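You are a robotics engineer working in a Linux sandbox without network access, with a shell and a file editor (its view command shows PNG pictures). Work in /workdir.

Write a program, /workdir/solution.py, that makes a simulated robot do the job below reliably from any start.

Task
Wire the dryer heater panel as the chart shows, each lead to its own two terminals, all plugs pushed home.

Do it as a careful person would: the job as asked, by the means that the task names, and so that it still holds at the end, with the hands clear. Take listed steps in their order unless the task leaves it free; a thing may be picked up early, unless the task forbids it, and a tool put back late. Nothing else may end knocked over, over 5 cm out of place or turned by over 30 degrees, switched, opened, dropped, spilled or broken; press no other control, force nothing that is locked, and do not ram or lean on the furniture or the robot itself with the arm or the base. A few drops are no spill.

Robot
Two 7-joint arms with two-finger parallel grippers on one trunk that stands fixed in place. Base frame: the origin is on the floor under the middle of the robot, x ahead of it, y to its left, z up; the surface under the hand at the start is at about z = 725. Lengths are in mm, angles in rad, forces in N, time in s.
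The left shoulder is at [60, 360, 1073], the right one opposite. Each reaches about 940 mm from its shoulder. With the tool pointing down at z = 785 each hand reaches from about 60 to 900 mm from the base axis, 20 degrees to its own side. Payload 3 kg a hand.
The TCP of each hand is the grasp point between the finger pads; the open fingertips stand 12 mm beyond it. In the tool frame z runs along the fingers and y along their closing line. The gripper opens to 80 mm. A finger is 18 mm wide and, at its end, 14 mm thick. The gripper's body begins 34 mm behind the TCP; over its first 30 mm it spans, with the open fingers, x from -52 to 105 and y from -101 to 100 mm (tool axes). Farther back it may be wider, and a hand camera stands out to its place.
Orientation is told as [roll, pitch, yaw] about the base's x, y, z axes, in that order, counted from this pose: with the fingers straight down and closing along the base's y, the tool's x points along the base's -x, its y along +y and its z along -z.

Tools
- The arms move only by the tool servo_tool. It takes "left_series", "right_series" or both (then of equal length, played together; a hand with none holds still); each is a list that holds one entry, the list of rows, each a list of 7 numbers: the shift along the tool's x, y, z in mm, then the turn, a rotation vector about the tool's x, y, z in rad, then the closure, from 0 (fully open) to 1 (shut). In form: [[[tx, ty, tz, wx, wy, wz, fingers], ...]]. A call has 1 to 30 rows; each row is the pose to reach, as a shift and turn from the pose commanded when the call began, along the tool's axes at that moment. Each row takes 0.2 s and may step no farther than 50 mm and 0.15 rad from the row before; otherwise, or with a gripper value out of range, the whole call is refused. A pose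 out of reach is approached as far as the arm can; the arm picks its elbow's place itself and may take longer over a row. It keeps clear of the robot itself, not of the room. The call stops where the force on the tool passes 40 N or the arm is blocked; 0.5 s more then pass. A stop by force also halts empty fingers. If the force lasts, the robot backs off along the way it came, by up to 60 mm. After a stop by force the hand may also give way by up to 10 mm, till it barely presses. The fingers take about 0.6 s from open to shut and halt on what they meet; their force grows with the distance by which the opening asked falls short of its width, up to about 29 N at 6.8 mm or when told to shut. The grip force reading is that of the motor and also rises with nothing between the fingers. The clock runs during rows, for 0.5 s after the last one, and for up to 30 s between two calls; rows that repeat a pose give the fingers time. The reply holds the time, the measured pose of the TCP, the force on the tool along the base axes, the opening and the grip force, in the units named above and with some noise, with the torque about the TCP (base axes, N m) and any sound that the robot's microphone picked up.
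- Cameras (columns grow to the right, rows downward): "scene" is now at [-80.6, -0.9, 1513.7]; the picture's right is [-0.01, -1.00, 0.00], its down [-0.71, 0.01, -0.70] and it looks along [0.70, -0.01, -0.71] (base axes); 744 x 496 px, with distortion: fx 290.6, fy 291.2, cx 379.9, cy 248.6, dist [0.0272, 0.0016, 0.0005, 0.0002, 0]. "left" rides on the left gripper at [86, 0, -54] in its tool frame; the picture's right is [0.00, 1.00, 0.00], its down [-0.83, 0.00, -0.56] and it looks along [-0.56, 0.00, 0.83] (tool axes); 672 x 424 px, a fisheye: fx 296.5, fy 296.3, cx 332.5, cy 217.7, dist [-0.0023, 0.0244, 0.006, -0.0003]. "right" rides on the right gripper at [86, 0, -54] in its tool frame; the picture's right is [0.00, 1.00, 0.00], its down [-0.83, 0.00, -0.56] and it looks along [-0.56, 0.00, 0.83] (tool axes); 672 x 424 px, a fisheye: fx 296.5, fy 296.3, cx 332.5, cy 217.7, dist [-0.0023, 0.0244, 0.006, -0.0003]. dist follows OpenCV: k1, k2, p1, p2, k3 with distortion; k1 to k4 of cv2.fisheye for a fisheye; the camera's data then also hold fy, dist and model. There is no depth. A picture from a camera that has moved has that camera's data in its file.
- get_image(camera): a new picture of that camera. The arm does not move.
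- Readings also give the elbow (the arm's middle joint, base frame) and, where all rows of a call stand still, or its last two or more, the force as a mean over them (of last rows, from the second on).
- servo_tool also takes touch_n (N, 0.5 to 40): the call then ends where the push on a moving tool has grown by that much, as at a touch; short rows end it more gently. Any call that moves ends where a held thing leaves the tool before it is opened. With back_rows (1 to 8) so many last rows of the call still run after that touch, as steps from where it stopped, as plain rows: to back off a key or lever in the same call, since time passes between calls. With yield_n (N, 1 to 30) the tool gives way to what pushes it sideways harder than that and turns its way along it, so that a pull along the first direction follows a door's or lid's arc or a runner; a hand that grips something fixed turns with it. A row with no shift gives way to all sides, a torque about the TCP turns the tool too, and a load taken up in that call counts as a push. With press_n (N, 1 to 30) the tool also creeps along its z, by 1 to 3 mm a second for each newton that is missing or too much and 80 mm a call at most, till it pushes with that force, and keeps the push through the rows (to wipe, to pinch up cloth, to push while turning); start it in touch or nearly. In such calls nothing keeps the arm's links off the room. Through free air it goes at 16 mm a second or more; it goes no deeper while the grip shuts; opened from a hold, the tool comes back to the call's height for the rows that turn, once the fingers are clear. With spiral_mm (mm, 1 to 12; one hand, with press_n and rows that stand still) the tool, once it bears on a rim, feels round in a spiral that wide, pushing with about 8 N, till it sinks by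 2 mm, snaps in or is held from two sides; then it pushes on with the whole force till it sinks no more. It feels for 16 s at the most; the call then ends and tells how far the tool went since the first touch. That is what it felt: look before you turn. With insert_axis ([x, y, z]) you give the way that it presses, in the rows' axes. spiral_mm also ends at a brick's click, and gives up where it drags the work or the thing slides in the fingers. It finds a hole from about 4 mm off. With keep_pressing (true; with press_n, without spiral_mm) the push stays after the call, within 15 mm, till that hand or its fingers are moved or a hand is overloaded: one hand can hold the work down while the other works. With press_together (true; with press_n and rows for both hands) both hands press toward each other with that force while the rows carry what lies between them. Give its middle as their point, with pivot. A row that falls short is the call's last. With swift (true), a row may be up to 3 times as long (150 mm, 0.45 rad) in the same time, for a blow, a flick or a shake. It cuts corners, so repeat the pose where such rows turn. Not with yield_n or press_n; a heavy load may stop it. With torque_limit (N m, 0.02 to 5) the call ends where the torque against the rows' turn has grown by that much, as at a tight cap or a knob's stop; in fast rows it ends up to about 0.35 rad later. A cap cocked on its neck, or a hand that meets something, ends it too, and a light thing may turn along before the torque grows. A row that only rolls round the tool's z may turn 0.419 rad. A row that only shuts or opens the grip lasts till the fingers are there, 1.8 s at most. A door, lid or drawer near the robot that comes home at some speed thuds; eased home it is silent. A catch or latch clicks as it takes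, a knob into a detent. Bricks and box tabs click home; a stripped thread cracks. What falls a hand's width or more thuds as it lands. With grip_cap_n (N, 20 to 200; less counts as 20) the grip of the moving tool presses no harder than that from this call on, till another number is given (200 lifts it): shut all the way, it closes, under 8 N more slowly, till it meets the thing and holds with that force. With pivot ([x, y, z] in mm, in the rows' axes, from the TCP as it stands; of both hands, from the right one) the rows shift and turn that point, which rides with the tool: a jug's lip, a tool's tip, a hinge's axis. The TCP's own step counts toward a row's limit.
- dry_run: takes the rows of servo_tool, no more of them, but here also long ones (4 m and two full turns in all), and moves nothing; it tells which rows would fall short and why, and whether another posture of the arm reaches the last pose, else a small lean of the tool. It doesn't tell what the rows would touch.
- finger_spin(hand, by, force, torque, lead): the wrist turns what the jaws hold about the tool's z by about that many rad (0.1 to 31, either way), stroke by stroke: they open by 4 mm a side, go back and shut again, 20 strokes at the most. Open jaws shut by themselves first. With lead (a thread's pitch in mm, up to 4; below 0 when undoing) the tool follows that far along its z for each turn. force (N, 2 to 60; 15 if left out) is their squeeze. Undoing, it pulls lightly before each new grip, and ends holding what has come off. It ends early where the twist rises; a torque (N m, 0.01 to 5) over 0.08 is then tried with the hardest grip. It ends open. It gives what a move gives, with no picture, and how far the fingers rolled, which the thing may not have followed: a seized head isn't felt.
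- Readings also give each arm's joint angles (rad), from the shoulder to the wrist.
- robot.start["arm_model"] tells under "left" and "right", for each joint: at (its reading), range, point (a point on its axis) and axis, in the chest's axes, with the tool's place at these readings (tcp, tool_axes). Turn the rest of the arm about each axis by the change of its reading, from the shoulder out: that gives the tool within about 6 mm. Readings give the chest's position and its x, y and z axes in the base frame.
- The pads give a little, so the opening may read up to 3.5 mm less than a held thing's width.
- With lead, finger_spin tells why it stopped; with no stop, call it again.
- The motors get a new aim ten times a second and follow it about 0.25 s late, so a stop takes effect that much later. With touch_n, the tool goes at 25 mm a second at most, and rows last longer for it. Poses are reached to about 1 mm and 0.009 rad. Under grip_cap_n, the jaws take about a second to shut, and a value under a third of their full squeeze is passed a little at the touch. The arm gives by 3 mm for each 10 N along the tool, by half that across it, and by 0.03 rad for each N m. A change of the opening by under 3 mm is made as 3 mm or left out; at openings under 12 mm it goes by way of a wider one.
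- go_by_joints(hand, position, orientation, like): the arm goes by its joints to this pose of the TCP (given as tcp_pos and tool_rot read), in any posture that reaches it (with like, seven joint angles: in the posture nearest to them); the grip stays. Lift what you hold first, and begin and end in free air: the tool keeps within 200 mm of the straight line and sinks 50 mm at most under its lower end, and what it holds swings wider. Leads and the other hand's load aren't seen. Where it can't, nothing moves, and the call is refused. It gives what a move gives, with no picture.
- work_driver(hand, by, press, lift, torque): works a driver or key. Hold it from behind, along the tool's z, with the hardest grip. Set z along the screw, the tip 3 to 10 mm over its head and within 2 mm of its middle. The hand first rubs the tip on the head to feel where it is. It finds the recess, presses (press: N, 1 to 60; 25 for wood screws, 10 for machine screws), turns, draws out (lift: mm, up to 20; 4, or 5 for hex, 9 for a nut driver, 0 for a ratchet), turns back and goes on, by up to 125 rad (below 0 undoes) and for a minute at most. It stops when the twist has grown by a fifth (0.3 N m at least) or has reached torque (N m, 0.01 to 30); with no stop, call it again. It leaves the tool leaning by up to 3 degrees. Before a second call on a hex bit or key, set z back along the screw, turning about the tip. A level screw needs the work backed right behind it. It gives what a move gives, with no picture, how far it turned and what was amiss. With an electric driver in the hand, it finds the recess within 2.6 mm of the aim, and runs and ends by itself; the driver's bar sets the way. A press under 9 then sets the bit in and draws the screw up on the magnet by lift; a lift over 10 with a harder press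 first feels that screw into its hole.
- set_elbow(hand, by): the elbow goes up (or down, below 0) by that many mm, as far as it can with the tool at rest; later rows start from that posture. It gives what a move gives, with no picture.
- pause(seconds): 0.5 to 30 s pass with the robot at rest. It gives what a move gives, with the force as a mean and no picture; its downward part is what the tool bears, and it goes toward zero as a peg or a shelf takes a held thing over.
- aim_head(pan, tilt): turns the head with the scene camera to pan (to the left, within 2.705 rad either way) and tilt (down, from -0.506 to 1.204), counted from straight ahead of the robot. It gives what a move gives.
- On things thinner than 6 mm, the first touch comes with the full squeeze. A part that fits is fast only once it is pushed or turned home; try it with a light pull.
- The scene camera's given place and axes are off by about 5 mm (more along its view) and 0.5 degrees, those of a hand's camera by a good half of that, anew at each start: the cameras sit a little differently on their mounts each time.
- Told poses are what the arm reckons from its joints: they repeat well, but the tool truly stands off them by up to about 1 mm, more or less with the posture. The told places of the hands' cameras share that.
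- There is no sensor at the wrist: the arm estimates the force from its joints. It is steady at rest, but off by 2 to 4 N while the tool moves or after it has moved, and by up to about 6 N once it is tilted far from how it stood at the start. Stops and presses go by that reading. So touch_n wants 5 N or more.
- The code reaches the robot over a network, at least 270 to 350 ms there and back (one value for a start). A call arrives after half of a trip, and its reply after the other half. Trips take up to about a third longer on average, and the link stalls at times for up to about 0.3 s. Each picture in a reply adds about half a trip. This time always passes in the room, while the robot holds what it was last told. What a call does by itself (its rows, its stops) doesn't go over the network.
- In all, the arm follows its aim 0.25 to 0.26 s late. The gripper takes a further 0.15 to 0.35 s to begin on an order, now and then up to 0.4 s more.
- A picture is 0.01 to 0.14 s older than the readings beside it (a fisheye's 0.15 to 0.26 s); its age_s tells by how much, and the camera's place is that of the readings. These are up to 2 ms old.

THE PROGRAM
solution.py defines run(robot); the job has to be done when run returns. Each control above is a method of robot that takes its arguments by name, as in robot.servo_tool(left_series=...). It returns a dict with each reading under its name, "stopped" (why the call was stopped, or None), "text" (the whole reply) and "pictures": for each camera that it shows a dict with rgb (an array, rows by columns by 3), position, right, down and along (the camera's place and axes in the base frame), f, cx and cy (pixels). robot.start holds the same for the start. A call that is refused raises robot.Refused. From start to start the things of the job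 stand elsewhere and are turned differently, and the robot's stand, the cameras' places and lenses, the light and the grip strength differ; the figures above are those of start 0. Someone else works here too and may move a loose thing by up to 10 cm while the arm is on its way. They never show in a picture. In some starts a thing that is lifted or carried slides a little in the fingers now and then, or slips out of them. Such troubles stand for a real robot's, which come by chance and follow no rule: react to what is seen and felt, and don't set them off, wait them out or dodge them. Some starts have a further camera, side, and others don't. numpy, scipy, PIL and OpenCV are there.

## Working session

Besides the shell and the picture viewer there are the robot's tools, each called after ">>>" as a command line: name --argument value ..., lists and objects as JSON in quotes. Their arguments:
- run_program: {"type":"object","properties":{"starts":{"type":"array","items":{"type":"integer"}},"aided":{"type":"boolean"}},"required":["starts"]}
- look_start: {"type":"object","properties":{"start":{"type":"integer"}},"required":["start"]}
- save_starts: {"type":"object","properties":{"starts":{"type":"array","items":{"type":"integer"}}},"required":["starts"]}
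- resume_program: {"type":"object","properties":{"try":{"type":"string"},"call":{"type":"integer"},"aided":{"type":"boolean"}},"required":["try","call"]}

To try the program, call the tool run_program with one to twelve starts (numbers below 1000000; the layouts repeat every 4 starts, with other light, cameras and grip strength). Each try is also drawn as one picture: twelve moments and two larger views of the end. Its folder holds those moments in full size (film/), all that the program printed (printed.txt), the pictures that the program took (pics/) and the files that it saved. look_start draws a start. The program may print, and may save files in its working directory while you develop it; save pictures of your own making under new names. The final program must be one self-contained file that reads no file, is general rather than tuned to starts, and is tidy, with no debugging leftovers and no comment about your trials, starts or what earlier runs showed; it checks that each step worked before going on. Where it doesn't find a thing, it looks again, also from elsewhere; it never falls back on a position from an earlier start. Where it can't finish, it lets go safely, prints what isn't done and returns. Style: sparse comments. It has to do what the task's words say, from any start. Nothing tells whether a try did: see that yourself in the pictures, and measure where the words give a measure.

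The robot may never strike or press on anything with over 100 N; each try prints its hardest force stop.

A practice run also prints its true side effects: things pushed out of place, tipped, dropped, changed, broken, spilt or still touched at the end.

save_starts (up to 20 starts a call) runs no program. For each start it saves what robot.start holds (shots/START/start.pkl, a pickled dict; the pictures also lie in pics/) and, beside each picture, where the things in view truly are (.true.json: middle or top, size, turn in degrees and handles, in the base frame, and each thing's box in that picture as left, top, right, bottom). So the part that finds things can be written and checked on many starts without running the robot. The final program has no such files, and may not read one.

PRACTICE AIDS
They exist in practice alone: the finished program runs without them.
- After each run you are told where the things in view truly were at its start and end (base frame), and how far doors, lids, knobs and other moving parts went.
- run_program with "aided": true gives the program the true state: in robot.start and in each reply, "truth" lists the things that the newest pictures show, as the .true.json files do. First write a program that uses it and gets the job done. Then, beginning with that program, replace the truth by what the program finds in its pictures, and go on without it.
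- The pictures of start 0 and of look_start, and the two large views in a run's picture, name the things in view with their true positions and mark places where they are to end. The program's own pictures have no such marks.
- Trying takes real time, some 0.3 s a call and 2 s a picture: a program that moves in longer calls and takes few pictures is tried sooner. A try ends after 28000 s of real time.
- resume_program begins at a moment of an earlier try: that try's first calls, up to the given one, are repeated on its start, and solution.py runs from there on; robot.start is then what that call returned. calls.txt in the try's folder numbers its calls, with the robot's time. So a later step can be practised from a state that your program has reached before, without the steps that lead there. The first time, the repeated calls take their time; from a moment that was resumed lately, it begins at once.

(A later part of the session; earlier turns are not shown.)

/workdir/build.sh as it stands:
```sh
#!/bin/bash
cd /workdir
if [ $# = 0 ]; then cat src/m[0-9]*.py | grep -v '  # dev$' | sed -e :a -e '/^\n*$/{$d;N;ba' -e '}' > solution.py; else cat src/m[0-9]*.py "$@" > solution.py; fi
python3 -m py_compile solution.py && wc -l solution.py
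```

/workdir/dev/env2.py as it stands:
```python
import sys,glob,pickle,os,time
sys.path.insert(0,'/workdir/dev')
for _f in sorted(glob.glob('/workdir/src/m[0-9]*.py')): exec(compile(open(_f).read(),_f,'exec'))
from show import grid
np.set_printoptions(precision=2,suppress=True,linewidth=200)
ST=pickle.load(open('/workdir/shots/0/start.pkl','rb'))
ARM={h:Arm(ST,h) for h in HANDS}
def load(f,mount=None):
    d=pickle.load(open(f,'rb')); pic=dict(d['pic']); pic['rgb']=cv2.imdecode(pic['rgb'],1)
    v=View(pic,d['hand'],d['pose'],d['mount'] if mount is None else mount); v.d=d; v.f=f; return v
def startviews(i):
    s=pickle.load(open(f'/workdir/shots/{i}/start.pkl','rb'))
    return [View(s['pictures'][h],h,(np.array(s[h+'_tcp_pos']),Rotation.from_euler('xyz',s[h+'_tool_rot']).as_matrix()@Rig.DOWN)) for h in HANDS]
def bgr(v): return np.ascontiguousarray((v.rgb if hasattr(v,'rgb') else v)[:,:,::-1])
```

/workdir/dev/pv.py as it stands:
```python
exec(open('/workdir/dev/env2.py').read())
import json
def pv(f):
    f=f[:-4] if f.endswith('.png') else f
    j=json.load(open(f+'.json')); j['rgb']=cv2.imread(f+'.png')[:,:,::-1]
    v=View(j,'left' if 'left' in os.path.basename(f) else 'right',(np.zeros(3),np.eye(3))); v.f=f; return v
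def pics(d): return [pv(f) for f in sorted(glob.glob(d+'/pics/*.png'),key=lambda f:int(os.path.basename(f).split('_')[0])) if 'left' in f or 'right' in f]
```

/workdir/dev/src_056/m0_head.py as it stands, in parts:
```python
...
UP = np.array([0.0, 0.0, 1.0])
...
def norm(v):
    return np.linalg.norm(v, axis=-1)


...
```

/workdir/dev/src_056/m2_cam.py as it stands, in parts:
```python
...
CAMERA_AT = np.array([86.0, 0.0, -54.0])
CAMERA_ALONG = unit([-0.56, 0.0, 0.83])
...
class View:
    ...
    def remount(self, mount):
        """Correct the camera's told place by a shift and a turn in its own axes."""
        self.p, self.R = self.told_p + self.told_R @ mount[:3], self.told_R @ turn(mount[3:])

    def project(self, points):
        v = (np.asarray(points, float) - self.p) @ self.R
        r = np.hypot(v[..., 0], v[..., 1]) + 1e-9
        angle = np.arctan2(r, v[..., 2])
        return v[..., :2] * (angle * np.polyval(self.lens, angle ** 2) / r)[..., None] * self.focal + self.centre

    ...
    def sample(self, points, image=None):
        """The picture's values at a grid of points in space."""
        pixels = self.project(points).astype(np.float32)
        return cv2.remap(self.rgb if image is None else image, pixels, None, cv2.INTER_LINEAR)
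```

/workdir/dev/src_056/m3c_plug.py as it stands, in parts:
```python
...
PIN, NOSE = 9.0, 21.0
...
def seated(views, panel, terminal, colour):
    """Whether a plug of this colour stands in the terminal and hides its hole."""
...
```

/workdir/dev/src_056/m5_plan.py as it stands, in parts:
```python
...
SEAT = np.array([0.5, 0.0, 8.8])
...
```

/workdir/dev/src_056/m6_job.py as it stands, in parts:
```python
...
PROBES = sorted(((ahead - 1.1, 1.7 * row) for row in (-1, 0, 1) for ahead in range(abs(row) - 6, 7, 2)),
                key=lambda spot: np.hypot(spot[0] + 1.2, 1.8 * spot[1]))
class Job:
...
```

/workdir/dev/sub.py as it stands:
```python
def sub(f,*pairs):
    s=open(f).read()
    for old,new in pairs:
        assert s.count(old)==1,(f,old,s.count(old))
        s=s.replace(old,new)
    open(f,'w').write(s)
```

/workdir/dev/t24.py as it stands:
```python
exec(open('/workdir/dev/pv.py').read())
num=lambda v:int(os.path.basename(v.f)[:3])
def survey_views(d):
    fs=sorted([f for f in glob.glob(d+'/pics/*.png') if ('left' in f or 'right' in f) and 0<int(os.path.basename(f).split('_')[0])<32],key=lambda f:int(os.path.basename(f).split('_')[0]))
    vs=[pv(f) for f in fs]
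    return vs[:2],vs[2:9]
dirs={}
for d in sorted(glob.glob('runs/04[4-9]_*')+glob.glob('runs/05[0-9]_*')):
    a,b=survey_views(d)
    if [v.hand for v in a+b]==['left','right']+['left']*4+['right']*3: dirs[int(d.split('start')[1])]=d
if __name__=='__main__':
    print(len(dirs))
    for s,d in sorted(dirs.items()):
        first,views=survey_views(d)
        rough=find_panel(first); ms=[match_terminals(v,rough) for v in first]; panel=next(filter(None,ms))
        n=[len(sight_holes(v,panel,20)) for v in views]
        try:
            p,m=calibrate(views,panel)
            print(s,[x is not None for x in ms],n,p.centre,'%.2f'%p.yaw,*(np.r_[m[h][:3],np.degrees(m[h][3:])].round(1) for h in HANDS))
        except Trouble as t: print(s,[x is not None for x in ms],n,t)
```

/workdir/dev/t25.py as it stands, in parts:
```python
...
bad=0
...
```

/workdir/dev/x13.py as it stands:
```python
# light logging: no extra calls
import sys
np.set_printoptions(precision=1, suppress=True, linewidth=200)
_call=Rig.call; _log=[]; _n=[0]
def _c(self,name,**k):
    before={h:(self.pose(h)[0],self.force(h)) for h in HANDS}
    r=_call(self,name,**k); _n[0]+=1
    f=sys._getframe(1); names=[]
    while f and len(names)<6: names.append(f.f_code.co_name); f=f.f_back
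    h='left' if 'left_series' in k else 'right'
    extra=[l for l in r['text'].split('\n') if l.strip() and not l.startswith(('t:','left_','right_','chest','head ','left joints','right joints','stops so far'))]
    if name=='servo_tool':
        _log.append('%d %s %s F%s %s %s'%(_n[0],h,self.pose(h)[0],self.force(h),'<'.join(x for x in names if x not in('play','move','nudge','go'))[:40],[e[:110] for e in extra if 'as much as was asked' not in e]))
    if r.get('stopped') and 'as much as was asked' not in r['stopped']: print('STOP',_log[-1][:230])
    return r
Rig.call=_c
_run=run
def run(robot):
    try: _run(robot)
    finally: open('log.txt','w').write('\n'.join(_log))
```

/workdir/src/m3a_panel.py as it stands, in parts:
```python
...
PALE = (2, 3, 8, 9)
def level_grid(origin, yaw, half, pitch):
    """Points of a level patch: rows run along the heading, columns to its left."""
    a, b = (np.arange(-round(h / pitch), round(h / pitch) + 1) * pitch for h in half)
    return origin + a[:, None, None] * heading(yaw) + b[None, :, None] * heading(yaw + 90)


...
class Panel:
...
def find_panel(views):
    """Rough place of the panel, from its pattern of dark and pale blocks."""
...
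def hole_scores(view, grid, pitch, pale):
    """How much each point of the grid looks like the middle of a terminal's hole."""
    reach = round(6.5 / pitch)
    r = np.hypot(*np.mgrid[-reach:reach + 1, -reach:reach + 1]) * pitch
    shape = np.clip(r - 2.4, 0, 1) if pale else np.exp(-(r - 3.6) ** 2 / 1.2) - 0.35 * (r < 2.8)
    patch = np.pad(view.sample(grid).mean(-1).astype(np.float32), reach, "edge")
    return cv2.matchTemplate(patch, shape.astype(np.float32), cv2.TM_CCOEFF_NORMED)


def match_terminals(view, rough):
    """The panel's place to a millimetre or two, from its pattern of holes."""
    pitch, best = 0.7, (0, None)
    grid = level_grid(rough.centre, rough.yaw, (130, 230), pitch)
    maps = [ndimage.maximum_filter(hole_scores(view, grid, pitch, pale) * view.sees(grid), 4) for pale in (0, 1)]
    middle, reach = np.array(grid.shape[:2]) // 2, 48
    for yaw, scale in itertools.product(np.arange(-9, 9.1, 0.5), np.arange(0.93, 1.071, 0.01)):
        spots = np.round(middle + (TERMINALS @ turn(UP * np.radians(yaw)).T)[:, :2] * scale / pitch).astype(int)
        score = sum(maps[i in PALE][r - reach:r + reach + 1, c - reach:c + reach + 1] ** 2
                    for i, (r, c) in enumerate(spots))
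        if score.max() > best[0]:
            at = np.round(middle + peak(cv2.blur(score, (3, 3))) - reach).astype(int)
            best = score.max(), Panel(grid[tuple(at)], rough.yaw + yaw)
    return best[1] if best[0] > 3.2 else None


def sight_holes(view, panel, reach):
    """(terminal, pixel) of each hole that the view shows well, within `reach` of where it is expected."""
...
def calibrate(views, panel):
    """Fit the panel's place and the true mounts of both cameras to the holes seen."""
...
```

```bash
cd /workdir; cat src/m5_plan.py | sed -n 1,60p; cat > dev/t26.py <<'EOF'
__name__='x'
exec(open('/workdir/dev/t24.py').read())
d='runs/056_start309'
ims=[bgr(pv(f'{d}/pics/{n}')) for n in ('170_left','481_left','365_left','735_left')]
cv2.imwrite('dev/a.png',np.vstack([np.hstack(ims[:2]),np.hstack(ims[2:])]))
EOF
python3 dev/t26.py
```

```text
# ----------------------------------------------------------------- planning

LEAN = 23.5
SEAT = np.array([0.5, 0.0, 8.8])


def holding(tip, yaw, lean=LEAN):
    """The pose of a hand that holds a plug upright, with its tip at this point, at this angle to the fingers."""
    R = attitude(yaw, 90 - lean)
    return tip + UP * NOSE - R @ SEAT, R


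def approach(hand):
    """The way that a hand goes to a hanging plug, and the side of it that the hand keeps to."""
    yaw = -85 * SIDE[hand]
    return heading(yaw), -heading(yaw + 90) * SIDE[hand]


def shortfall(distance, wanted):
    return np.maximum(0, 1 - np.asarray(distance) / wanted) ** 2


def price(option):
    return option[0]


def shifted(pose, by):
    return pose[0] + by, pose[1]


def arches(a, b):
    """Courses that a cord between two terminals may take, from upright to fallen over either way."""
    share, flop = np.linspace(0, 1, 17)[:, None], np.radians(np.arange(-75, 76, 25))[:, None, None]
    rise = 1.75 * np.sqrt(max(CORD ** 2 - 1.1 * norm(b - a) ** 2, 0)) * share * (1 - share)
    sideways = unit(np.cross(UP, b - a))
    return a + (b - a) * share ** 2 * (3 - 2 * share) + UP * 33 + rise * (UP * np.cos(flop) + sideways * np.sin(flop))


class Planner:
    """Chooses the order of the leads and how the hands stand, to keep clear of what is plugged already."""

    YAWS = np.arange(-110, 41, 10)

    def __init__(self, arms, panel, wiring):
        self.arms, self.sockets, self.wiring = arms, panel.sockets, wiring
        self.cords = {colour: arches(*self.sockets[list(pair)]) for colour, pair in wiring.items()}
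        self.ease, self.hazards, self.as_second = {}, {}, {}
        for (colour, pair), hand in itertools.product(wiring.items(), HANDS):
            for terminal, mate in (pair, pair[::-1]):
                key, yaws = (hand, terminal), SIDE[hand] * self.YAWS
                poses = [holding(self.sockets[terminal] - UP * PIN, yaw) for yaw in yaws]
                self.ease[key] = np.array([arms[hand].strain(*pose) for pose in poses])
                self.hazards[key] = {c: np.array([self.hazard(pose, [c]) for pose in poses])
                                     for c in wiring if c != colour}
                away = unit(self.sockets[terminal] - self.sockets[mate])
                self.as_second[key] = np.array([self.bump(pose, mate) + 2 * max(0, away @ heading(yaw))
                                                for pose, yaw in zip(poses, yaws)])

    def bump(self, pose, terminal, gap=20):
        """Cost of the gripper coming near a seated plug."""
```

View /workdir/dev/a.png

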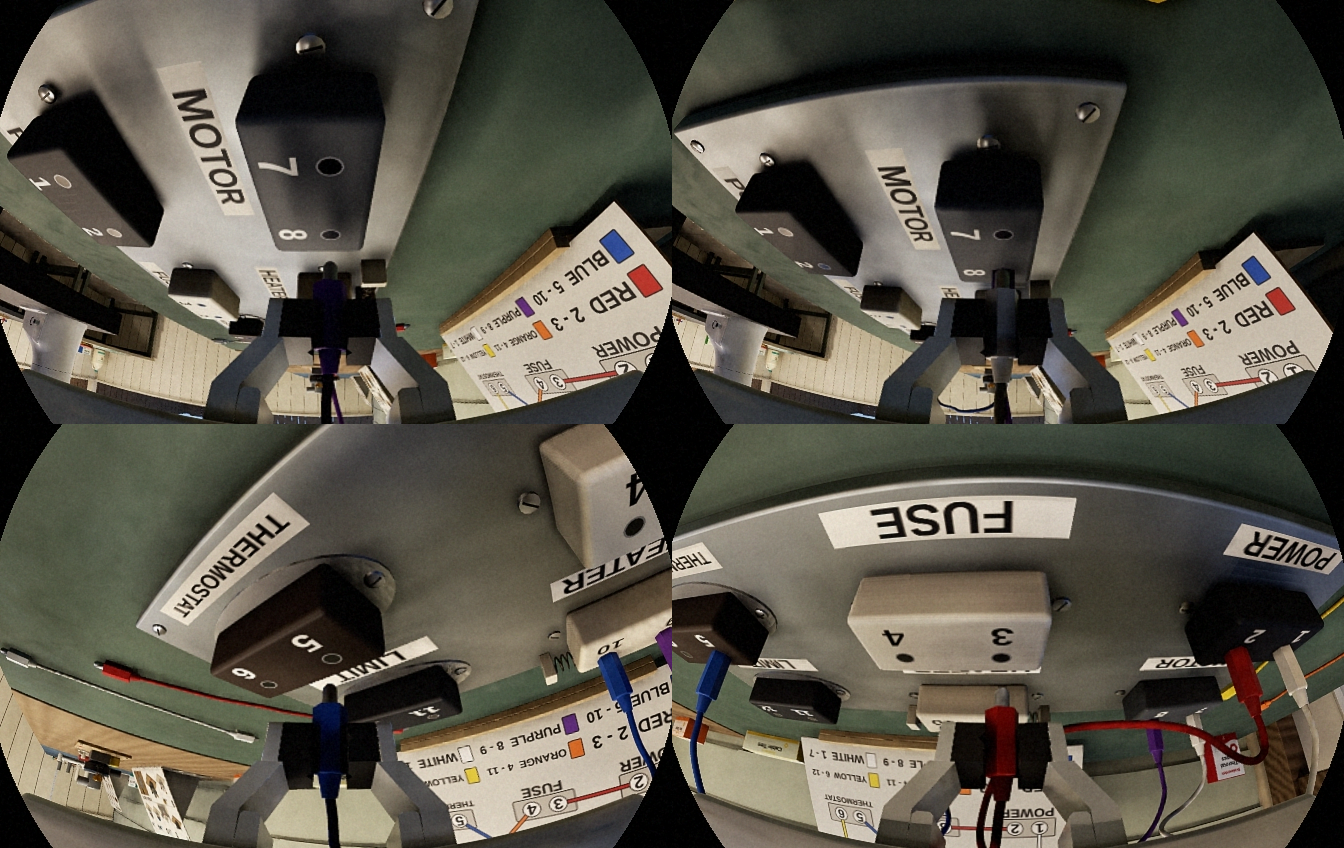

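```bash
cd /workdir; cat > dev/x14.py <<'EOF'
_sight=Job.sight
def _s(self,hand,terminal,yaw):
    global panel_shift,finger_offset
    ps,fo=panel_shift,finger_offset; rec=[]
    def ps2(views,panel,near):
        r=ps(views,panel,near); rec.append(('shift',r.round(2),[[i+1 for i,_ in sight_holes(v,panel,6)] for v in views])); return r
    def fo2(v):
        r=fo(v); rec.append(round(float(r),2)); return r
    panel_shift,finger_offset=ps2,fo2
    try: out=_sight(self,hand,terminal,yaw)
    finally: panel_shift,finger_offset=ps,fo
    self._info=[hand,terminal+1,yaw,rec,out.round(2)]; self._np=0
    return out
Job.sight=_s
_probe=Job.probe
def _p(self,hand,level):
    self._np+=1; return _probe(self,hand,level)
Job.probe=_p
_push=Job.push_in
def _pi(self,hand,terminal,yaw):
    try: return _push(self,hand,terminal,yaw)
    finally:
        k=getattr(self,'_np',0); _log.append('PUSH %s probes %d at %s'%(getattr(self,'_info',None),k,np.round(PROBES[k-1],1)))
Job.push_in=_pi
EOF
./build.sh dev/x13.py dev/x14.py
```

```text
1473 solution.py
```

>>> run_program --starts '[309,311]'

```text
start 309: the program ran to its end; ended at 1668 s after 837 calls; force stops 1, the hardest at 40 N; side effects: none; picture: runs/057_start309/film.png
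truly, at the start (base frame, mm): red lead middle [771.0, -229.0, 729.0]; red plug middle [646.0, -280.0, 730.0], turned -166.0 degrees; red plug middle [895.0, -177.0, 730.0], turned -156.0 degrees; orange lead middle [770.0, 430.0, 728.0]; orange plug middle [636.0, 444.0, 730.0], turned -180.0 degrees; orange plug middle [904.0, 416.0, 730.0], turned 167.0 degrees; yellow lead middle [689.0, 289.0, 728.0]; yellow plug middle [554.0, 296.0, 730.0], turned -177.0 degrees; yellow plug middle [823.0, 283.0, 730.0], turned 170.0 degrees; blue lead middle [754.0, 328.0, 728.0]; blue plug middle [619.0, 333.0, 730.0], turned -175.0 degrees; blue plug middle [888.0, 324.0, 730.0], turned 172.0 degrees; purple lead middle [765.0, -235.0, 728.0]; purple plug middle [632.0, -218.0, 730.0], turned -171.0 degrees; purple plug middle [898.0, -251.0, 730.0], turned 172.0 degrees; white lead middle [678.0, -359.0, 728.0]
truly, at the end (base frame, mm): red lead middle [701.0, 88.0, 791.0]; red plug middle [690.0, 161.0, 772.0], turned 38.0 degrees; red plug middle [690.0, 49.0, 772.0], turned 153.0 degrees; orange lead middle [751.0, -28.0, 822.0]; orange plug middle [690.0, 11.0, 772.0], turned 17.0 degrees; orange plug middle [790.0, -101.0, 772.0], turned -70.0 degrees; yellow lead middle [742.0, -109.0, 824.0]; yellow plug middle [690.0, -139.0, 772.0], turned 24.0 degrees; yellow plug middle [790.0, -139.0, 772.0], turned -92.0 degrees; blue lead middle [742.0, -36.0, 820.0]; blue plug middle [690.0, -101.0, 772.0], turned -69.0 degrees; blue plug middle [790.0, 11.0, 772.0], turned -101.0 degrees; purple lead middle [795.0, 98.0, 841.0]; purple plug middle [790.0, 49.0, 772.0], turned 74.0 degrees; purple plug middle [790.0, 161.0, 772.0], turned 74.0 degrees; white lead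 middle [748.0, 175.0, 828.0]
STOP 294 left [686.8 -98.  782. ] F[ 1.4 -1.4  0.8] press<push_in<_pi ['heard: snap', 'stopped in row 2 (left hand): the force on the tool passed its limit at 40 N (the readings are from after the ']
All leads are plugged in as the chart shows.

start 311: the program ran to its end; ended at 1624 s after 829 calls; force stops 1, the hardest at 40 N; side effects: none; picture: runs/057_start311/film.png
truly, at the start (base frame, mm): red lead middle [679.0, -275.0, 728.0]; red plug middle [545.0, -266.0, 730.0], turned -177.0 degrees; red plug middle [814.0, -281.0, 730.0], turned 172.0 degrees; orange lead middle [766.0, 412.0, 728.0]; orange plug middle [635.0, 443.0, 730.0], turned 173.0 degrees; orange plug middle [898.0, 383.0, 730.0], turned 160.0 degrees; yellow lead middle [751.0, 272.0, 728.0]; yellow plug middle [620.0, 303.0, 730.0], turned 173.0 degrees; yellow plug middle [882.0, 241.0, 730.0], turned 159.0 degrees; blue lead middle [695.0, 376.0, 728.0]; blue plug middle [572.0, 431.0, 730.0], turned 164.0 degrees; blue plug middle [819.0, 323.0, 730.0], turned 151.0 degrees; purple lead middle [735.0, -226.0, 728.0]; purple plug middle [601.0, -219.0, 730.0], turned -176.0 degrees; purple plug middle [870.0, -232.0, 730.0], turned 170.0 degrees; white lead middle [707.0, -358.0, 728.0]
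truly, at the end (base frame, mm): red lead middle [704.0, 88.0, 790.0]; red plug middle [690.0, 161.0, 772.0], turned 50.0 degrees; red plug middle [690.0, 49.0, 772.0], turned 149.0 degrees; orange lead middle [748.0, -29.0, 826.0]; orange plug middle [690.0, 11.0, 772.0], turned 0.0 degrees; orange plug middle [790.0, -101.0, 772.0], turned -40.0 degrees; yellow lead middle [743.0, -108.0, 822.0]; yellow plug middle [690.0, -139.0, 772.0], turned 20.0 degrees; yellow plug middle [790.0, -139.0, 772.0], turned -92.0 degrees; blue lead middle [741.0, -41.0, 826.0]; blue plug middle [690.0, -101.0, 772.0], turned -45.0 degrees; blue plug middle [790.0, 11.0, 772.0], turned -99.0 degrees; purple lead middle [794.0, 97.0, 841.0]; purple plug middle [790.0, 49.0, 772.0], turned 75.0 degrees; purple plug middle [790.0, 160.0, 773.0], turned 78.0 degrees; white lead middle [746.0, 175.0, 829.0]
STOP 779 right [ 789.8 -143.9  782. ] F[-0.5  0.4  1.3] press<push_in<_pi ['heard: snap', 'stopped in row 3 (right hand): the force on the tool passed its limit at 40 N (the readings are from after the']
All leads are plugged in as the chart shows.
```

```bash
cd /workdir; for s in 309 311; do grep PUSH runs/057_start$s/log.txt; done; grep -B14 -A8 '^294 ' runs/057_start309/log.txt | cut -c1-200; echo; grep -B14 -A8 '^779 ' runs/057_start311/log.txt | cut -c1-200
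```

```text
PUSH ['right', 9, 70.0, [-0.66, -0.73, ('shift', array([-0.6, -0.1,  0.1]), [[3, 4, 9, 10], [3, 4, 9, 10]])], array([789.3,  48.1, 762.7])] probes 1 at [-1.1  0. ]
PUSH ['left', 8, -90.0, [-0.25, -0.33, ('shift', array([ 1. , -0.4,  0.6]), [[8], []])], array([791.9, 159.5, 763.2])] probes 2 at [-3.1  0. ]
PUSH ['right', 10, 80.0, [-0.07, 0.33, ('shift', array([-0.6, -0. ,  0.5]), [[3, 4, 10], [4, 10]])], array([789.9,   9.9, 763.1])] probes 1 at [-1.1  0. ]
PUSH ['left', 5, -40.0, [-0.39, -0.77, ('shift', array([ 0.5, -0.2,  1.1]), [[4, 5, 6], [4, 5, 6]])], array([ 691.1, -101.7,  763.7])] probes 1 at [-1.1  0. ]
PUSH ['left', 7, -90.0, [-0.19, -0.01, ('shift', array([ 0.8, -0.1,  0.8]), [[2, 7], []])], array([791.6, 197.8, 763.4])] probes 2 at [-3.1  0. ]
PUSH ['right', 1, 10.0, [-1.27, -1.34, ('shift', array([-0.8, -0.2,  0.1]), [[1, 2, 3], [1, 2]])], array([689.7, 199.1, 762.7])] probes 1 at [-1.1  0. ]
PUSH ['right', 2, 30.0, [-0.73, -0.81, ('shift', array([-0.7,  0.1,  0. ]), [[2, 3], [2, 3]])], array([689.5, 160.8, 762.6])] probes 1 at [-1.1  0. ]
PUSH ['left', 3, 0.0, [-0.47, -0.98, ('shift', array([ 0.1, -0.6,  0.6]), [[3, 4], [3, 4]])], array([690.6,  48.2, 763.2])] probes 2 at [-3.1  0. ]
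PUSH ['right', 11, 110.0, [0.47, 0.36, ('shift', array([-0.1,  0. ,  0.2]), [[6, 11, 12], [11, 12]])], array([ 790.5, -101.9,  762.8])] probes 1 at [-1.1  0. ]
PUSH ['left', 4, 30.0, [-1.21, -0.52, ('shift', array([ 0.2, -0.5, -0. ]), [[4], [4]])], array([690.1,  10.3, 762.6])] probes 1 at [-1.1  0. ]
PUSH ['right', 12, 90.0, [-0.0, -0.01, ('shift', array([-0.1,  0.1,  0.2]), [[6, 12], [12]])], array([ 790.1, -140. ,  762.8])] probes 1 at [-1.1  0. ]
PUSH ['left', 6, 30.0, [-0.88, -0.77, ('shift', array([ 0.5, -0.1,  0.2]), [[6], [6]])], array([ 690.3, -139.3,  762.8])] probes 1 at [-1.1  0. ]
PUSH ['right', 9, 70.0, [-0.54, -0.91, ('shift', array([-0.4, -0.5, -0.2]), [[3, 4, 9, 10], [3, 4, 9, 10]])], array([789.8,  48.6, 760.6])] probes 1 at [-1.1  0. ]
PUSH ['left', 8, -90.0, [-0.04, -0.33, ('shift', array([-0.5,  0.5, -0.2]), [[7, 8], [1, 7]])], array([790.5, 161.4, 760.7])] probes 1 at [-1.1  0. ]
PUSH ['right', 10, 80.0, [-0.82, -0.81, ('shift', array([-0.3, -0.4, -0.3]), [[3, 4, 10], [4, 10]])], array([789.7,  10.6, 760.5])] probes 1 at [-1.1  0. ]
PUSH ['left', 5, -40.0, [-0.19, -0.17, ('shift', array([ 0.3, -0.2,  0.1]), [[4, 5, 6], [4, 5]])], array([ 691.4, -101.3,  761. ])] probes 1 at [-1.1  0. ]
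PUSH ['left', 7, -90.0, [-0.27, -0.02, ('shift', array([-0.6,  0.5, -0.7]), [[7], []])], array([790.3, 199.3, 760.2])] probes 1 at [-1.1  0. ]
PUSH ['right', 1, 10.0, [-0.57, 0.21, ('shift', array([ 0.7, -0.4,  0. ]), [[1, 2, 3], [1, 2]])], array([691.4, 198.6, 760.9])] probes 1 at [-1.1  0. ]
PUSH ['right', 2, 30.0, [-0.6, -0.67, ('shift', array([ 0.4, -0.5, -0.2]), [[2, 3], [2, 3]])], array([690.8, 160.9, 760.7])] probes 1 at [-1.1  0. ]
PUSH ['left', 3, 0.0, [-0.53, -0.58, ('shift', array([1.1, 0.2, 0.4]), [[3, 4], [3, 4]])], array([691.9,  49.5, 761.3])] probes 1 at [-1.1  0. ]
PUSH ['right', 11, 110.0, [-0.09, -0.11, ('shift', array([-0.7, -0.9, -0. ]), [[6, 11, 12], [11, 12]])], array([ 790.1, -102.1,  760.8])] probes 1 at [-1.1  0. ]
PUSH ['left', 4, 30.0, [-0.57, -0.65, ('shift', array([1. , 0.1, 1.1]), [[4], [4]])], array([691.5,  11.4, 762. ])] probes 3 at [0.9 0. ]
PUSH ['right', 12, 90.0, [-0.47, -0.36, ('shift', array([-0.6, -0.8,  0.1]), [[6, 12], [12]])], array([ 789.9, -139.9,  761. ])] probes 1 at [-1.1  0. ]
PUSH ['left', 6, 30.0, [-0.8, -0.9, ('shift', array([1.2, 0. , 0.7]), [[6], [6]])], array([ 691.8, -138.5,  761.5])] probes 1 at [-1.1  0. ]
280 left [688.3 -99.2 800.9] F[ 1.5 -1.6 -0.2] probe<_p<push_in []
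281 left [687.4 -98.7 792.4] F[-0.1  0.1  3.2] probe<_p<push_in<_pi []
282 left [687.7 -99.2 788. ] F[ 1.4 -1.5  1.3] probe<_p<push_in<_pi []
283 left [687.7 -99.1 788. ] F[-0.9  0.1  6.2] press<push_in<_pi []
284 left [687.7 -99.1 787.9] F[-2.5  1.7 10.9] press<push_in<_pi []
285 left [687.9 -99.  787.2] F[-3.8  2.7 15.4] press<push_in<_pi []
286 left [688.4 -99.5 786.9] F[-4.2  4.1 18.6] press<push_in<_pi []
287 left [688.3 -99.4 786.9] F[-2.5  2.6 19.9] press<push_in<_pi []
288 left [688.3 -99.4 786.9] F[-1.8  0.7 19.6] press<push_in<_pi []
289 left [688.5 -99.4 786.6] F[-5.2  3.5 21.8] press<push_in<_pi []
290 left [688.6 -99.4 786.6] F[-5.3  3.5 20.3] press<push_in<_pi []
291 left [688.8 -99.6 786.5] F[-6.2  5.3 20.1] press<push_in<_pi []
292 left [688.7 -99.5 786.5] F[ 0.6  0.6 19.6] press<push_in<_pi []
293 left [688.6 -99.5 786.4] F[ 3.6 -2.7 18.8] press<push_in<_pi []
294 left [686.8 -98.  782. ] F[ 1.4 -1.4  0.8] press<push_in<_pi ['heard: snap', 'stopped in row 2 (left hand): the force on the tool passed its limit at 40 N (the readings are from after the ']
295 left [686.8 -98.  782. ] F[-3.1  1.1  6.4] firm_down<push_in<_pi []
296 left [686.8 -98.  782. ] F[-2.4  2.  10.7] firm_down<push_in<_pi []
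297 left [686.7 -98.  781.9] F[-1.7  2.8 14.9] firm_down<push_in<_pi []
298 left [686.6 -97.9 781.9] F[-1.9  1.7 17.7] firm_down<push_in<_pi []
299 left [686.5 -97.8 781.8] F[ 0.3  0.2 19.3] firm_down<push_in<_pi []
300 left [686.6 -97.9 781.9] F[ 1.9 -2.4 10. ] firm_down<push_in<_pi []
301 left [686.6 -97.9 781.9] F[ 2.1 -1.3  7.1] firm_down<push_in<_pi []
302 left [686.6 -97.9 781.8] F[ 1.4 -0.9 -0.2] fingers<release<push_in<_pi<plug_second []

763 left [560.5  31.3 799.3] F[ 2.  -0.7  0.6] fingers<take<advance<attempt<connect []
764 left [561.8 109.5 914.2] F[2.2 1.4 0.8] go_both<carry<level<plug_first []
765 left [698.4 -43.9 886.6] F[0.  1.4 0.1] go_both<carry<plug_first<advance []
766 left [697.6 -44.3 880.1] F[ 0.8 -0.1  0.2] go_both<carry<plug_first<advance []
767 right [ 791.  -141.5  820. ] F[-0.1 -0.7  0.1] sight<_s<push_in []
769 right [ 791.  -142.6  802.3] F[-0.3 -0.9 -1.1] sight<_s<push_in []
771 right [ 790.  -143.5  797.9] F[ 0.2 -0.5 -0.5] probe<_p<push_in []
772 right [ 790.5 -145.3  798.4] F[-0.1 -0.1 -1. ] settle<probe<_p []
773 right [ 789.2 -143.   798.3] F[-0.1 -0.8 -0.7] settle<probe<_p []
774 right [ 790.2 -144.2  798.8] F[-0.4 -0.2 -0.4] settle<probe<_p []
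775 right [ 790.1 -143.2  789.9] F[-0.7 -0.6  0.5] probe<_p<push_in<_pi []
776 right [ 789.9 -143.6  786.8] F[-0.4 -0.4  0.6] probe<_p<push_in<_pi []
777 right [ 789.8 -143.5  786.8] F[-2.2  2.5  5.2] press<push_in<_pi []
778 right [ 789.9 -143.6  786.7] F[-4.7  2.1 10.7] press<push_in<_pi []
779 right [ 789.8 -143.9  782. ] F[-0.5  0.4  1.3] press<push_in<_pi ['heard: snap', 'stopped in row 3 (right hand): the force on the tool passed its limit at 40 N (the readings are from after the']
780 right [ 789.8 -143.9  782. ] F[-2.4 -0.6  6. ] firm_down<push_in<_pi []
781 right [ 789.8 -144.   781.9] F[-5.2 -1.2 11.3] firm_down<push_in<_pi []
782 right [ 789.6 -144.   781.9] F[-1.2  0.  15.2] firm_down<push_in<_pi []
783 right [ 789.6 -144.1  781.9] F[-2.7 -0.1 18.9] firm_down<push_in<_pi []
784 right [ 789.5 -144.1  781.9] F[4.9 1.6 8.9] firm_down<push_in<_pi []
785 right [ 789.6 -144.   781.9] F[0.2 0.1 7.2] firm_down<push_in<_pi []
786 right [ 789.5 -144.1  781.7] F[ 0.2 -0.6  0.3] fingers<release<push_in<_pi<plug_first []
PUSH ['right', 12, 90.0, [-0.47, -0.36, ('shift', array([-0.6, -0.8,  0.1]), [[6, 12], [12]])], array([ 789.9, -139.9,  761. ])] probes 1 at [-1.1  0. ]
```

```bash
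cd /workdir; cat > dev/t27.py <<'EOF'
__name__='x'
exec(open('/workdir/dev/t24.py').read())
def toolpose(v):
    right,down,along=v.told_R.T
    x=-CAMERA_ALONG[2]*down+CAMERA_ALONG[0]*along; z=CAMERA_ALONG[0]*down+CAMERA_ALONG[2]*along
    R=np.c_[x,right,z]; return v.told_p-R@CAMERA_AT,R
out=[]
for d in sorted(glob.glob('runs/05[1457]_*')+glob.glob('runs/056_*')):
    first,views=survey_views(d)
    if [v.hand for v in first+views]!=['left','right']+['left']*4+['right']*3: continue
    rough=find_panel(first); panel=next(filter(None,(match_terminals(v,rough) for v in first)))
    panel,m=calibrate(views,panel)
    got=[]
    for v in pics(d)[11:]:
        v.remount(m[v.hand]); v.pose=toolpose(v)
        tip=v.pose[0]+v.pose[1]@SEAT-UP*NOSE
        t=int(np.argmin(norm(panel.sockets-tip)))
        if norm((panel.sockets[t]-tip)[:2])<6 and 5<tip[2]-panel.sockets[t][2]<36: got.append((t,v.f,v.pose))
    out.append((d,panel.centre,panel.yaw,m,got))
pickle.dump(out,open('dev/sights.pkl','wb')); print([(d[5:],len(g)) for d,_,_,_,g in out])
EOF
python3 dev/t27.py
cat > dev/t28.py <<'EOF'
exec(open('/workdir/dev/pv.py').read())
out=pickle.load(open('dev/sights.pkl','rb'))
def scores2(view,grid,pitch,shape_fn):
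    reach = round(6.5 / pitch)
    r = np.hypot(*np.mgrid[-reach:reach + 1, -reach:reach + 1]) * pitch
    patch = np.pad(view.sample(grid).mean(-1).astype(np.float32), reach, "edge")
    return cv2.matchTemplate(patch, shape_fn(r).astype(np.float32), cv2.TM_CCOEFF_NORMED)[28:-28,28:-28]
T={'ring':lambda r:np.exp(-(r - 3.6) ** 2 / 1.2) - 0.35 * (r < 2.8),'disc':lambda r:np.clip(r-2.4,0,1),
   'both':lambda r:0.7*np.exp(-(r - 3.6) ** 2 / 0.6)+np.clip((r-2.7)/0.6,0,1),'thin':lambda r:np.exp(-(r - 3.4) ** 2 / 0.4)}
res={}; tiles=[]
for d,c,yaw,m,got in out:
    panel=Panel(c,yaw)
    for t,f,pose in got:
        v=pv(f); v.remount(m[v.hand])
        g=level_grid(panel.sockets[t],0,(10,10),0.25)
        S={k:scores2(v,g,0.25,fn) for k,fn in T.items()}
        res.setdefault(t,[]).append([s.max() for s in S.values()])
        if t not in PALE and S['ring'].max()<0.6: tiles.append((t,v.sample(g)))
for t in sorted(res):
    a=np.array(res[t]); print(t+1,len(a),'median',np.median(a,0),'min',a.min(0),'ring<.6: %d'%(a[:,0]<0.6).sum(),'best<.6: %d'%(a[:,[0,1]].max(1)<0.6).sum(), 'ring|both<.6: %d'%(a[:,[0,2]].max(1)<0.6).sum())
tiles=tiles[::max(1,len(tiles)//60)][:60]
ims=[]
for t,im in tiles:
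    im=np.clip(im[:,:,::-1]*2.0,0,255).astype(np.uint8).copy(); cv2.putText(im,str(t+1),(2,12),0,0.4,(0,255,255)); ims.append(im)
while len(ims)%12: ims.append(np.zeros_like(ims[0]))
cv2.imwrite('dev/a.png',np.vstack([np.hstack(ims[i:i+12]) for i in range(0,len(ims),12)]))
EOF
python3 dev/t28.py
```

```text
[('051_start200', 24), ('051_start201', 24), ('051_start202', 24), ('051_start203', 24), ('051_start204', 24), ('051_start205', 24), ('051_start206', 24), ('051_start207', 24), ('051_start208', 24), ('051_start209', 24), ('051_start210', 24), ('051_start211', 24), ('054_start200', 24), ('054_start202', 24), ('054_start204', 24), ('054_start211', 24), ('054_start212', 24), ('054_start213', 24), ('054_start214', 24), ('054_start215', 24), ('055_start212', 24), ('055_start215', 24), ('055_start216', 24), ('055_start217', 24), ('055_start218', 24), ('055_start219', 24), ('056_start300', 24), ('056_start301', 24), ('056_start302', 24), ('056_start303', 24), ('056_start304', 24), ('056_start305', 24), ('056_start306', 24), ('056_start307', 24), ('056_start308', 24), ('056_start309', 24), ('056_start310', 24), ('056_start311', 0), ('057_start309', 24), ('057_start311', 24)]
1 78 median [0.88 0.05 0.46 0.9 ] min [ 0.63 -0.12  0.    0.77] ring<.6: 0 best<.6: 0 ring|both<.6: 0
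2 78 median [0.89 0.07 0.51 0.9 ] min [ 0.83 -0.08  0.31  0.85] ring<.6: 0 best<.6: 0 ring|both<.6: 0
3 78 median [ 0.01  0.93  0.64 -0.04] min [-0.02  0.9   0.61 -0.1 ] ring<.6: 78 best<.6: 0 ring|both<.6: 0
4 78 median [ 0.05  0.94  0.66 -0.03] min [ 0.01  0.91  0.63 -0.1 ] ring<.6: 78 best<.6: 0 ring|both<.6: 0
5 78 median [0.91 0.2  0.61 0.86] min [0.85 0.03 0.42 0.78] ring<.6: 0 best<.6: 0 ring|both<.6: 0
6 78 median [0.91 0.17 0.59 0.88] min [ 0.86 -0.04  0.39  0.84] ring<.6: 0 best<.6: 0 ring|both<.6: 0
7 78 median [0.66 0.75 0.86 0.39] min [0.5  0.59 0.68 0.25] ring<.6: 15 best<.6: 0 ring|both<.6: 0
8 78 median [0.61 0.84 0.9  0.32] min [0.46 0.56 0.75 0.16] ring<.6: 33 best<.6: 0 ring|both<.6: 0
9 78 median [ 0.05  0.92  0.65 -0.05] min [ 0.02  0.88  0.62 -0.09] ring<.6: 78 best<.6: 0 ring|both<.6: 0
10 78 median [ 0.03  0.91  0.64 -0.05] min [-0.    0.87  0.61 -0.11] ring<.6: 78 best<.6: 0 ring|both<.6: 0
11 78 median [ 0.75 -0.01  0.19  0.87] min [ 0.39 -0.13 -0.06  0.67] ring<.6: 22 best<.6: 22 ring|both<.6: 22
12 78 median [0.92 0.18 0.61 0.89] min [0.85 0.03 0.47 0.83] ring<.6: 0 best<.6: 0 ring|both<.6: 0
```

View /workdir/dev/a.png

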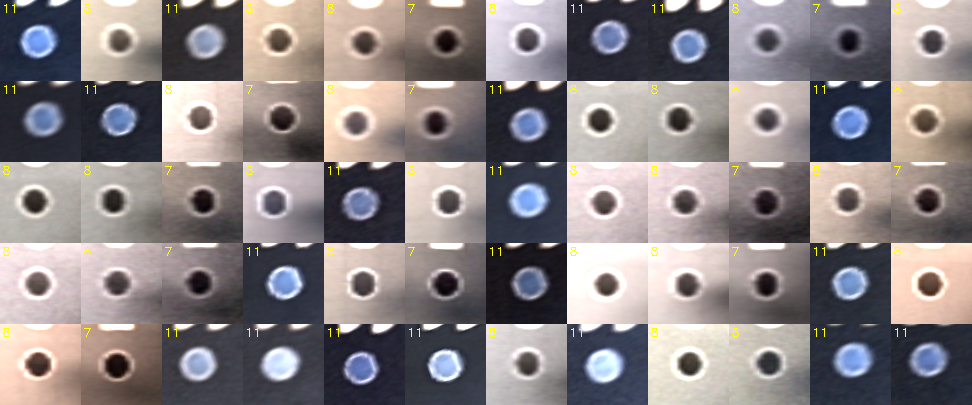

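```bash
cd /workdir; cat > dev/t29.py <<'EOF'
exec(open('/workdir/dev/pv.py').read())
out=pickle.load(open('dev/sights.pkl','rb'))
old=hole_scores
def new(view, grid, pitch, pale):
    reach = round(6.5 / pitch)
    r = np.hypot(*np.mgrid[-reach:reach + 1, -reach:reach + 1]).astype(np.float32) * pitch
    ring, disc = np.exp(-(r - 3.5) ** 2 / 0.9), np.clip(3.4 - r, 0, 1)
    shapes = [-disc] if pale else [ring + k * disc for k in (-1.2, -0.3, 0.4)]
    patch = np.pad(view.sample(grid).mean(-1).astype(np.float32), reach, "edge")
    return np.max([cv2.matchTemplate(patch, shape, cv2.TM_CCOEFF_NORMED) for shape in shapes], 0)
R={}
for name,fn in (('old',old),('new',new)):
    hole_scores=fn; seen=miss=false=0; shifts=[]; resid=[]; seat=[]; fl=[]
    for d,c,yaw,m,got in out:
        if not got: continue
        panel=Panel(c,yaw); plugged=set()
        for k in range(0,len(got),2):
            t=got[k][0]; vs=[]
            for _,f,pose in got[k:k+2]:
                v=pv(f); v.remount(m[v.hand]); v.pose=pose; vs.append(v)
            sh=panel_shift(vs,panel,panel.sockets[t]); shifts.append(sh)
            for v in vs:
                hs=dict(sight_holes(v,panel,6))
                seen+=len(hs); miss+=t not in hs; false+=len(plugged&set(hs)); fl+=[(d[4:],i+1) for i in plugged&set(hs)]
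                if t in hs: resid.append(norm(v.project(panel.sockets[t]+sh)-hs[t]))
            plugged.add(t)
        last=pics(d)[-2:]
        for v in last: v.remount(m[v.hand])
        for col,pair in dict(red=(1,2),orange=(3,10),yellow=(5,11),blue=(4,9),purple=(7,8),white=(0,6)).items():
            for t in pair:
                seated(last,panel,t,col); seat.append([max(seated.info[0]),max(seated.info[1])])
    seat=np.array(seat); R[name]=np.array(shifts)
    print(name,'seen',seen,'target missed',miss,'false',false,fl[:8],'resid px',np.percentile(resid,[50,95,100]),'seated hole max',np.percentile(seat[:,0],[50,99,100]),'body min',seat[:,1].min())
print('shift sd',R['old'].std(0),R['new'].std(0),'diff',np.percentile(norm((R['old']-R['new'])[:,:2]),[50,90,99,100]))
EOF
python3 dev/t29.py
```

```text
old seen 1860 target missed 70 false 0 [] resid px [0.26 0.57 1.85] seated hole max [0.31 0.5  0.53] body min 0.5921052631578947
new seen 2067 target missed 0 false 0 [] resid px [0.26 0.58 2.28] seated hole max [0.46 0.57 0.59] body min 0.5921052631578947
shift sd [0.52 0.44 0.35] [0.52 0.45 0.35] diff [0.   0.1  0.5  1.15]
```

```bash
cd /workdir; python3 - <<'EOF'
exec(open('dev/sub.py').read())
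sub('src/m3a_panel.py',
('''    """How much each point of the grid looks like the middle of a terminal's hole."""
    reach = round(6.5 / pitch)
    r = np.hypot(*np.mgrid[-reach:reach + 1, -reach:reach + 1]) * pitch
    shape = np.clip(r - 2.4, 0, 1) if pale else np.exp(-(r - 3.6) ** 2 / 1.2) - 0.35 * (r < 2.8)
''','''    """How much each point of the grid looks like the middle of a terminal's hole.

    On a dark block the hole has a bright rim, and its inside may be dark or glare.
    """
    reach = round(6.5 / pitch)
    r = np.hypot(*np.mgrid[-reach:reach + 1, -reach:reach + 1]).astype(np.float32) * pitch
    rim, inside = np.exp(-(r - 3.5) ** 2 / 0.9), np.clip(3.4 - r, 0, 1)
    shapes = [-inside] if pale else [rim + glare * inside for glare in (-1.2, -0.3, 0.4)]
'''),
('''    return cv2.matchTemplate(patch, shape.astype(np.float32), cv2.TM_CCOEFF_NORMED)
''','''    return np.max([cv2.matchTemplate(patch, shape, cv2.TM_CCOEFF_NORMED) for shape in shapes], 0)
'''),
('''    return best[1] if best[0] > 3.2 else None
''','''    match_terminals.score = best[0]  # dev
    return best[1] if best[0] > 3.2 else None
'''))
EOF
cat > dev/t30.py <<'EOF'
__name__='x'
exec(open('/workdir/dev/t24.py').read())
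good=[];bad={}
for s,d in sorted(dirs.items()):
    first,views=survey_views(d)
    rough=find_panel(first); g=[]
    for v in first: match_terminals(v,rough); g.append(match_terminals.score)
    good.append(g)
    if s%3==0:
      for off in ((100,0),(-100,0),(0,150),(0,-150),(0,50),(0,-50),(0,300),(200,0),(60,60)):
        for v in first:
            match_terminals(v,Panel(rough.centre+[*off,0],rough.yaw)); bad.setdefault(off,[]).append(match_terminals.score)
good=np.array(good); print('true',np.percentile(good,[0,5,50,100]),'best of both min',good.max(1).min())
for k,v in bad.items(): print(k,np.percentile(v,[50,100]))
EOF
export OMP_NUM_THREADS=1; python3 dev/t30.py > dev/o0.txt 2>&1 & python3 dev/t25.py 1 3.5 > dev/o1.txt 2>&1; wait; cat dev/o0.txt; cut -c1-130 dev/o1.txt
```

```text
true [7.44 7.95 8.8  9.64] best of both min 8.103407
(100, 0) [4.27 4.86]
(-100, 0) [5.11 5.59]
(0, 150) [3.24 3.52]
(0, -150) [2.82 3.52]
(0, 50) [4.59 5.03]
(0, -50) [4.65 5.2 ]
(0, 300) [2.98 3.73]
(200, 0) [1.6  2.23]
(60, 60) [2.18 2.74]
47 [True, True] [-17, -12] [10, 4, 11, 8, 10, 5, 11] [ 0.13 -0.03  0.46] 0.24 err 0.71 3.4s
49 [True, True] [-12, -14] [10, 4, 11, 8, 10, 5, 11] [-0.08 -0.02 -0.1 ] -0.03 err 0.32 3.1s
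51 FAIL too few terminals seen [True, True] {'left': array([-1.1 , -2.66, 17.15, -0.  ,  0.03, -0.01]), 'right': array([ -2.38,  1
53 [True, True] [15, 12] [10, 5, 11, 8, 10, 4, 11] [0.04 0.05 0.04] -0.03 err 0.25 3.0s
55 [True, True] [-12, -12] [10, 5, 11, 8, 10, 4, 11] [ 0.04 -0.07  0.11] 0.18 err 0.93 3.4s
57 [True, True] [16, 15] [10, 4, 11, 8, 10, 5, 11] [-0.04  0.06 -0.37] -0.04 err 0.45 3.7s
59 [True, True] [-13, 13] [10, 5, 11, 8, 10, 5, 11] [ 0.05 -0.    0.21] 0.02 err 0.17 3.6s
63 [True, True] [13, -15] [10, 4, 11, 8, 10, 5, 11] [ 0.   -0.01 -0.1 ] -0.01 err 0.28 3.1s
201 [True, True] [13, 16] [10, 5, 11, 8, 10, 4, 11] [0.11 0.02 0.22] 0.06 err 0.41 3.4s
203 [True, True] [15, -12] [10, 4, 11, 8, 10, 4, 11] [ 0.16 -0.11  0.56] 0.19 err 0.58 3.4s
205 [True, True] [-16, 14] [10, 5, 11, 8, 10, 4, 11] [-0.13 -0.04 -0.42] -0.11 err 0.66 3.1s
207 [True, True] [-13, 13] [10, 5, 11, 8, 10, 5, 11] [ 0.07 -0.06  0.22] -0.03 err 0.18 2.9s
209 FAIL too few terminals seen [True, True] {'left': array([10.25, -7.41, 17.18, -0.  ,  0.01, -0.  ]), 'right': array([ -3.96,  
211 [True, True] [14, -16] [10, 5, 11, 8, 10, 5, 11] [-0.04  0.   -0.26] 0.26 err 0.81 3.0s
213 [True, True] [-13, 16] [10, 5, 11, 8, 6, 3, 6] [-2.22 -1.6  -3.82] -0.82 err 15.94 3.2s
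215 [True, True] [-15, -15] [10, 5, 11, 8, 10, 5, 11] [ 0.01 -0.    0.26] 0.11 err 0.44 3.2s
217 [True, True] [-16, 15] [10, 5, 11, 8, 10, 4, 11] [ 0.01 -0.09  0.09] 0.10 err 1.22 3.2s
219 [True, True] [13, 14] [10, 4, 11, 8, 10, 5, 11] [ 0.01 -0.03 -0.14] 0.04 err 0.26 2.8s
301 [True, True] [-12, 13] [10, 5, 11, 6, 10, 5, 11] [-0.09  0.03 -0.39] 0.03 err 0.41 3.3s
303 [True, True] [-14, -13] [10, 5, 11, 8, 10, 4, 11] [-0.09 -0.01 -0.11] -0.11 err 0.48 2.8s
305 [True, True] [12, 14] [10, 4, 11, 8, 10, 5, 11] [-0.   -0.02 -0.2 ] -0.03 err 0.39 2.8s
307 [True, True] [12, -16] [10, 5, 11, 8, 10, 5, 11] [-0.02  0.02 -0.19] 0.02 err 0.29 3.2s
309 [True, True] [12, -12] [10, 5, 11, 8, 10, 5, 11] [ 0.08 -0.    0.31] 0.10 err 0.35 3.1s
311 [True, True] [-15, -15] [10, 4, 11, 8, 10, 5, 11] [0.13 0.02 0.55] -0.01 err 0.33 3.3s
```

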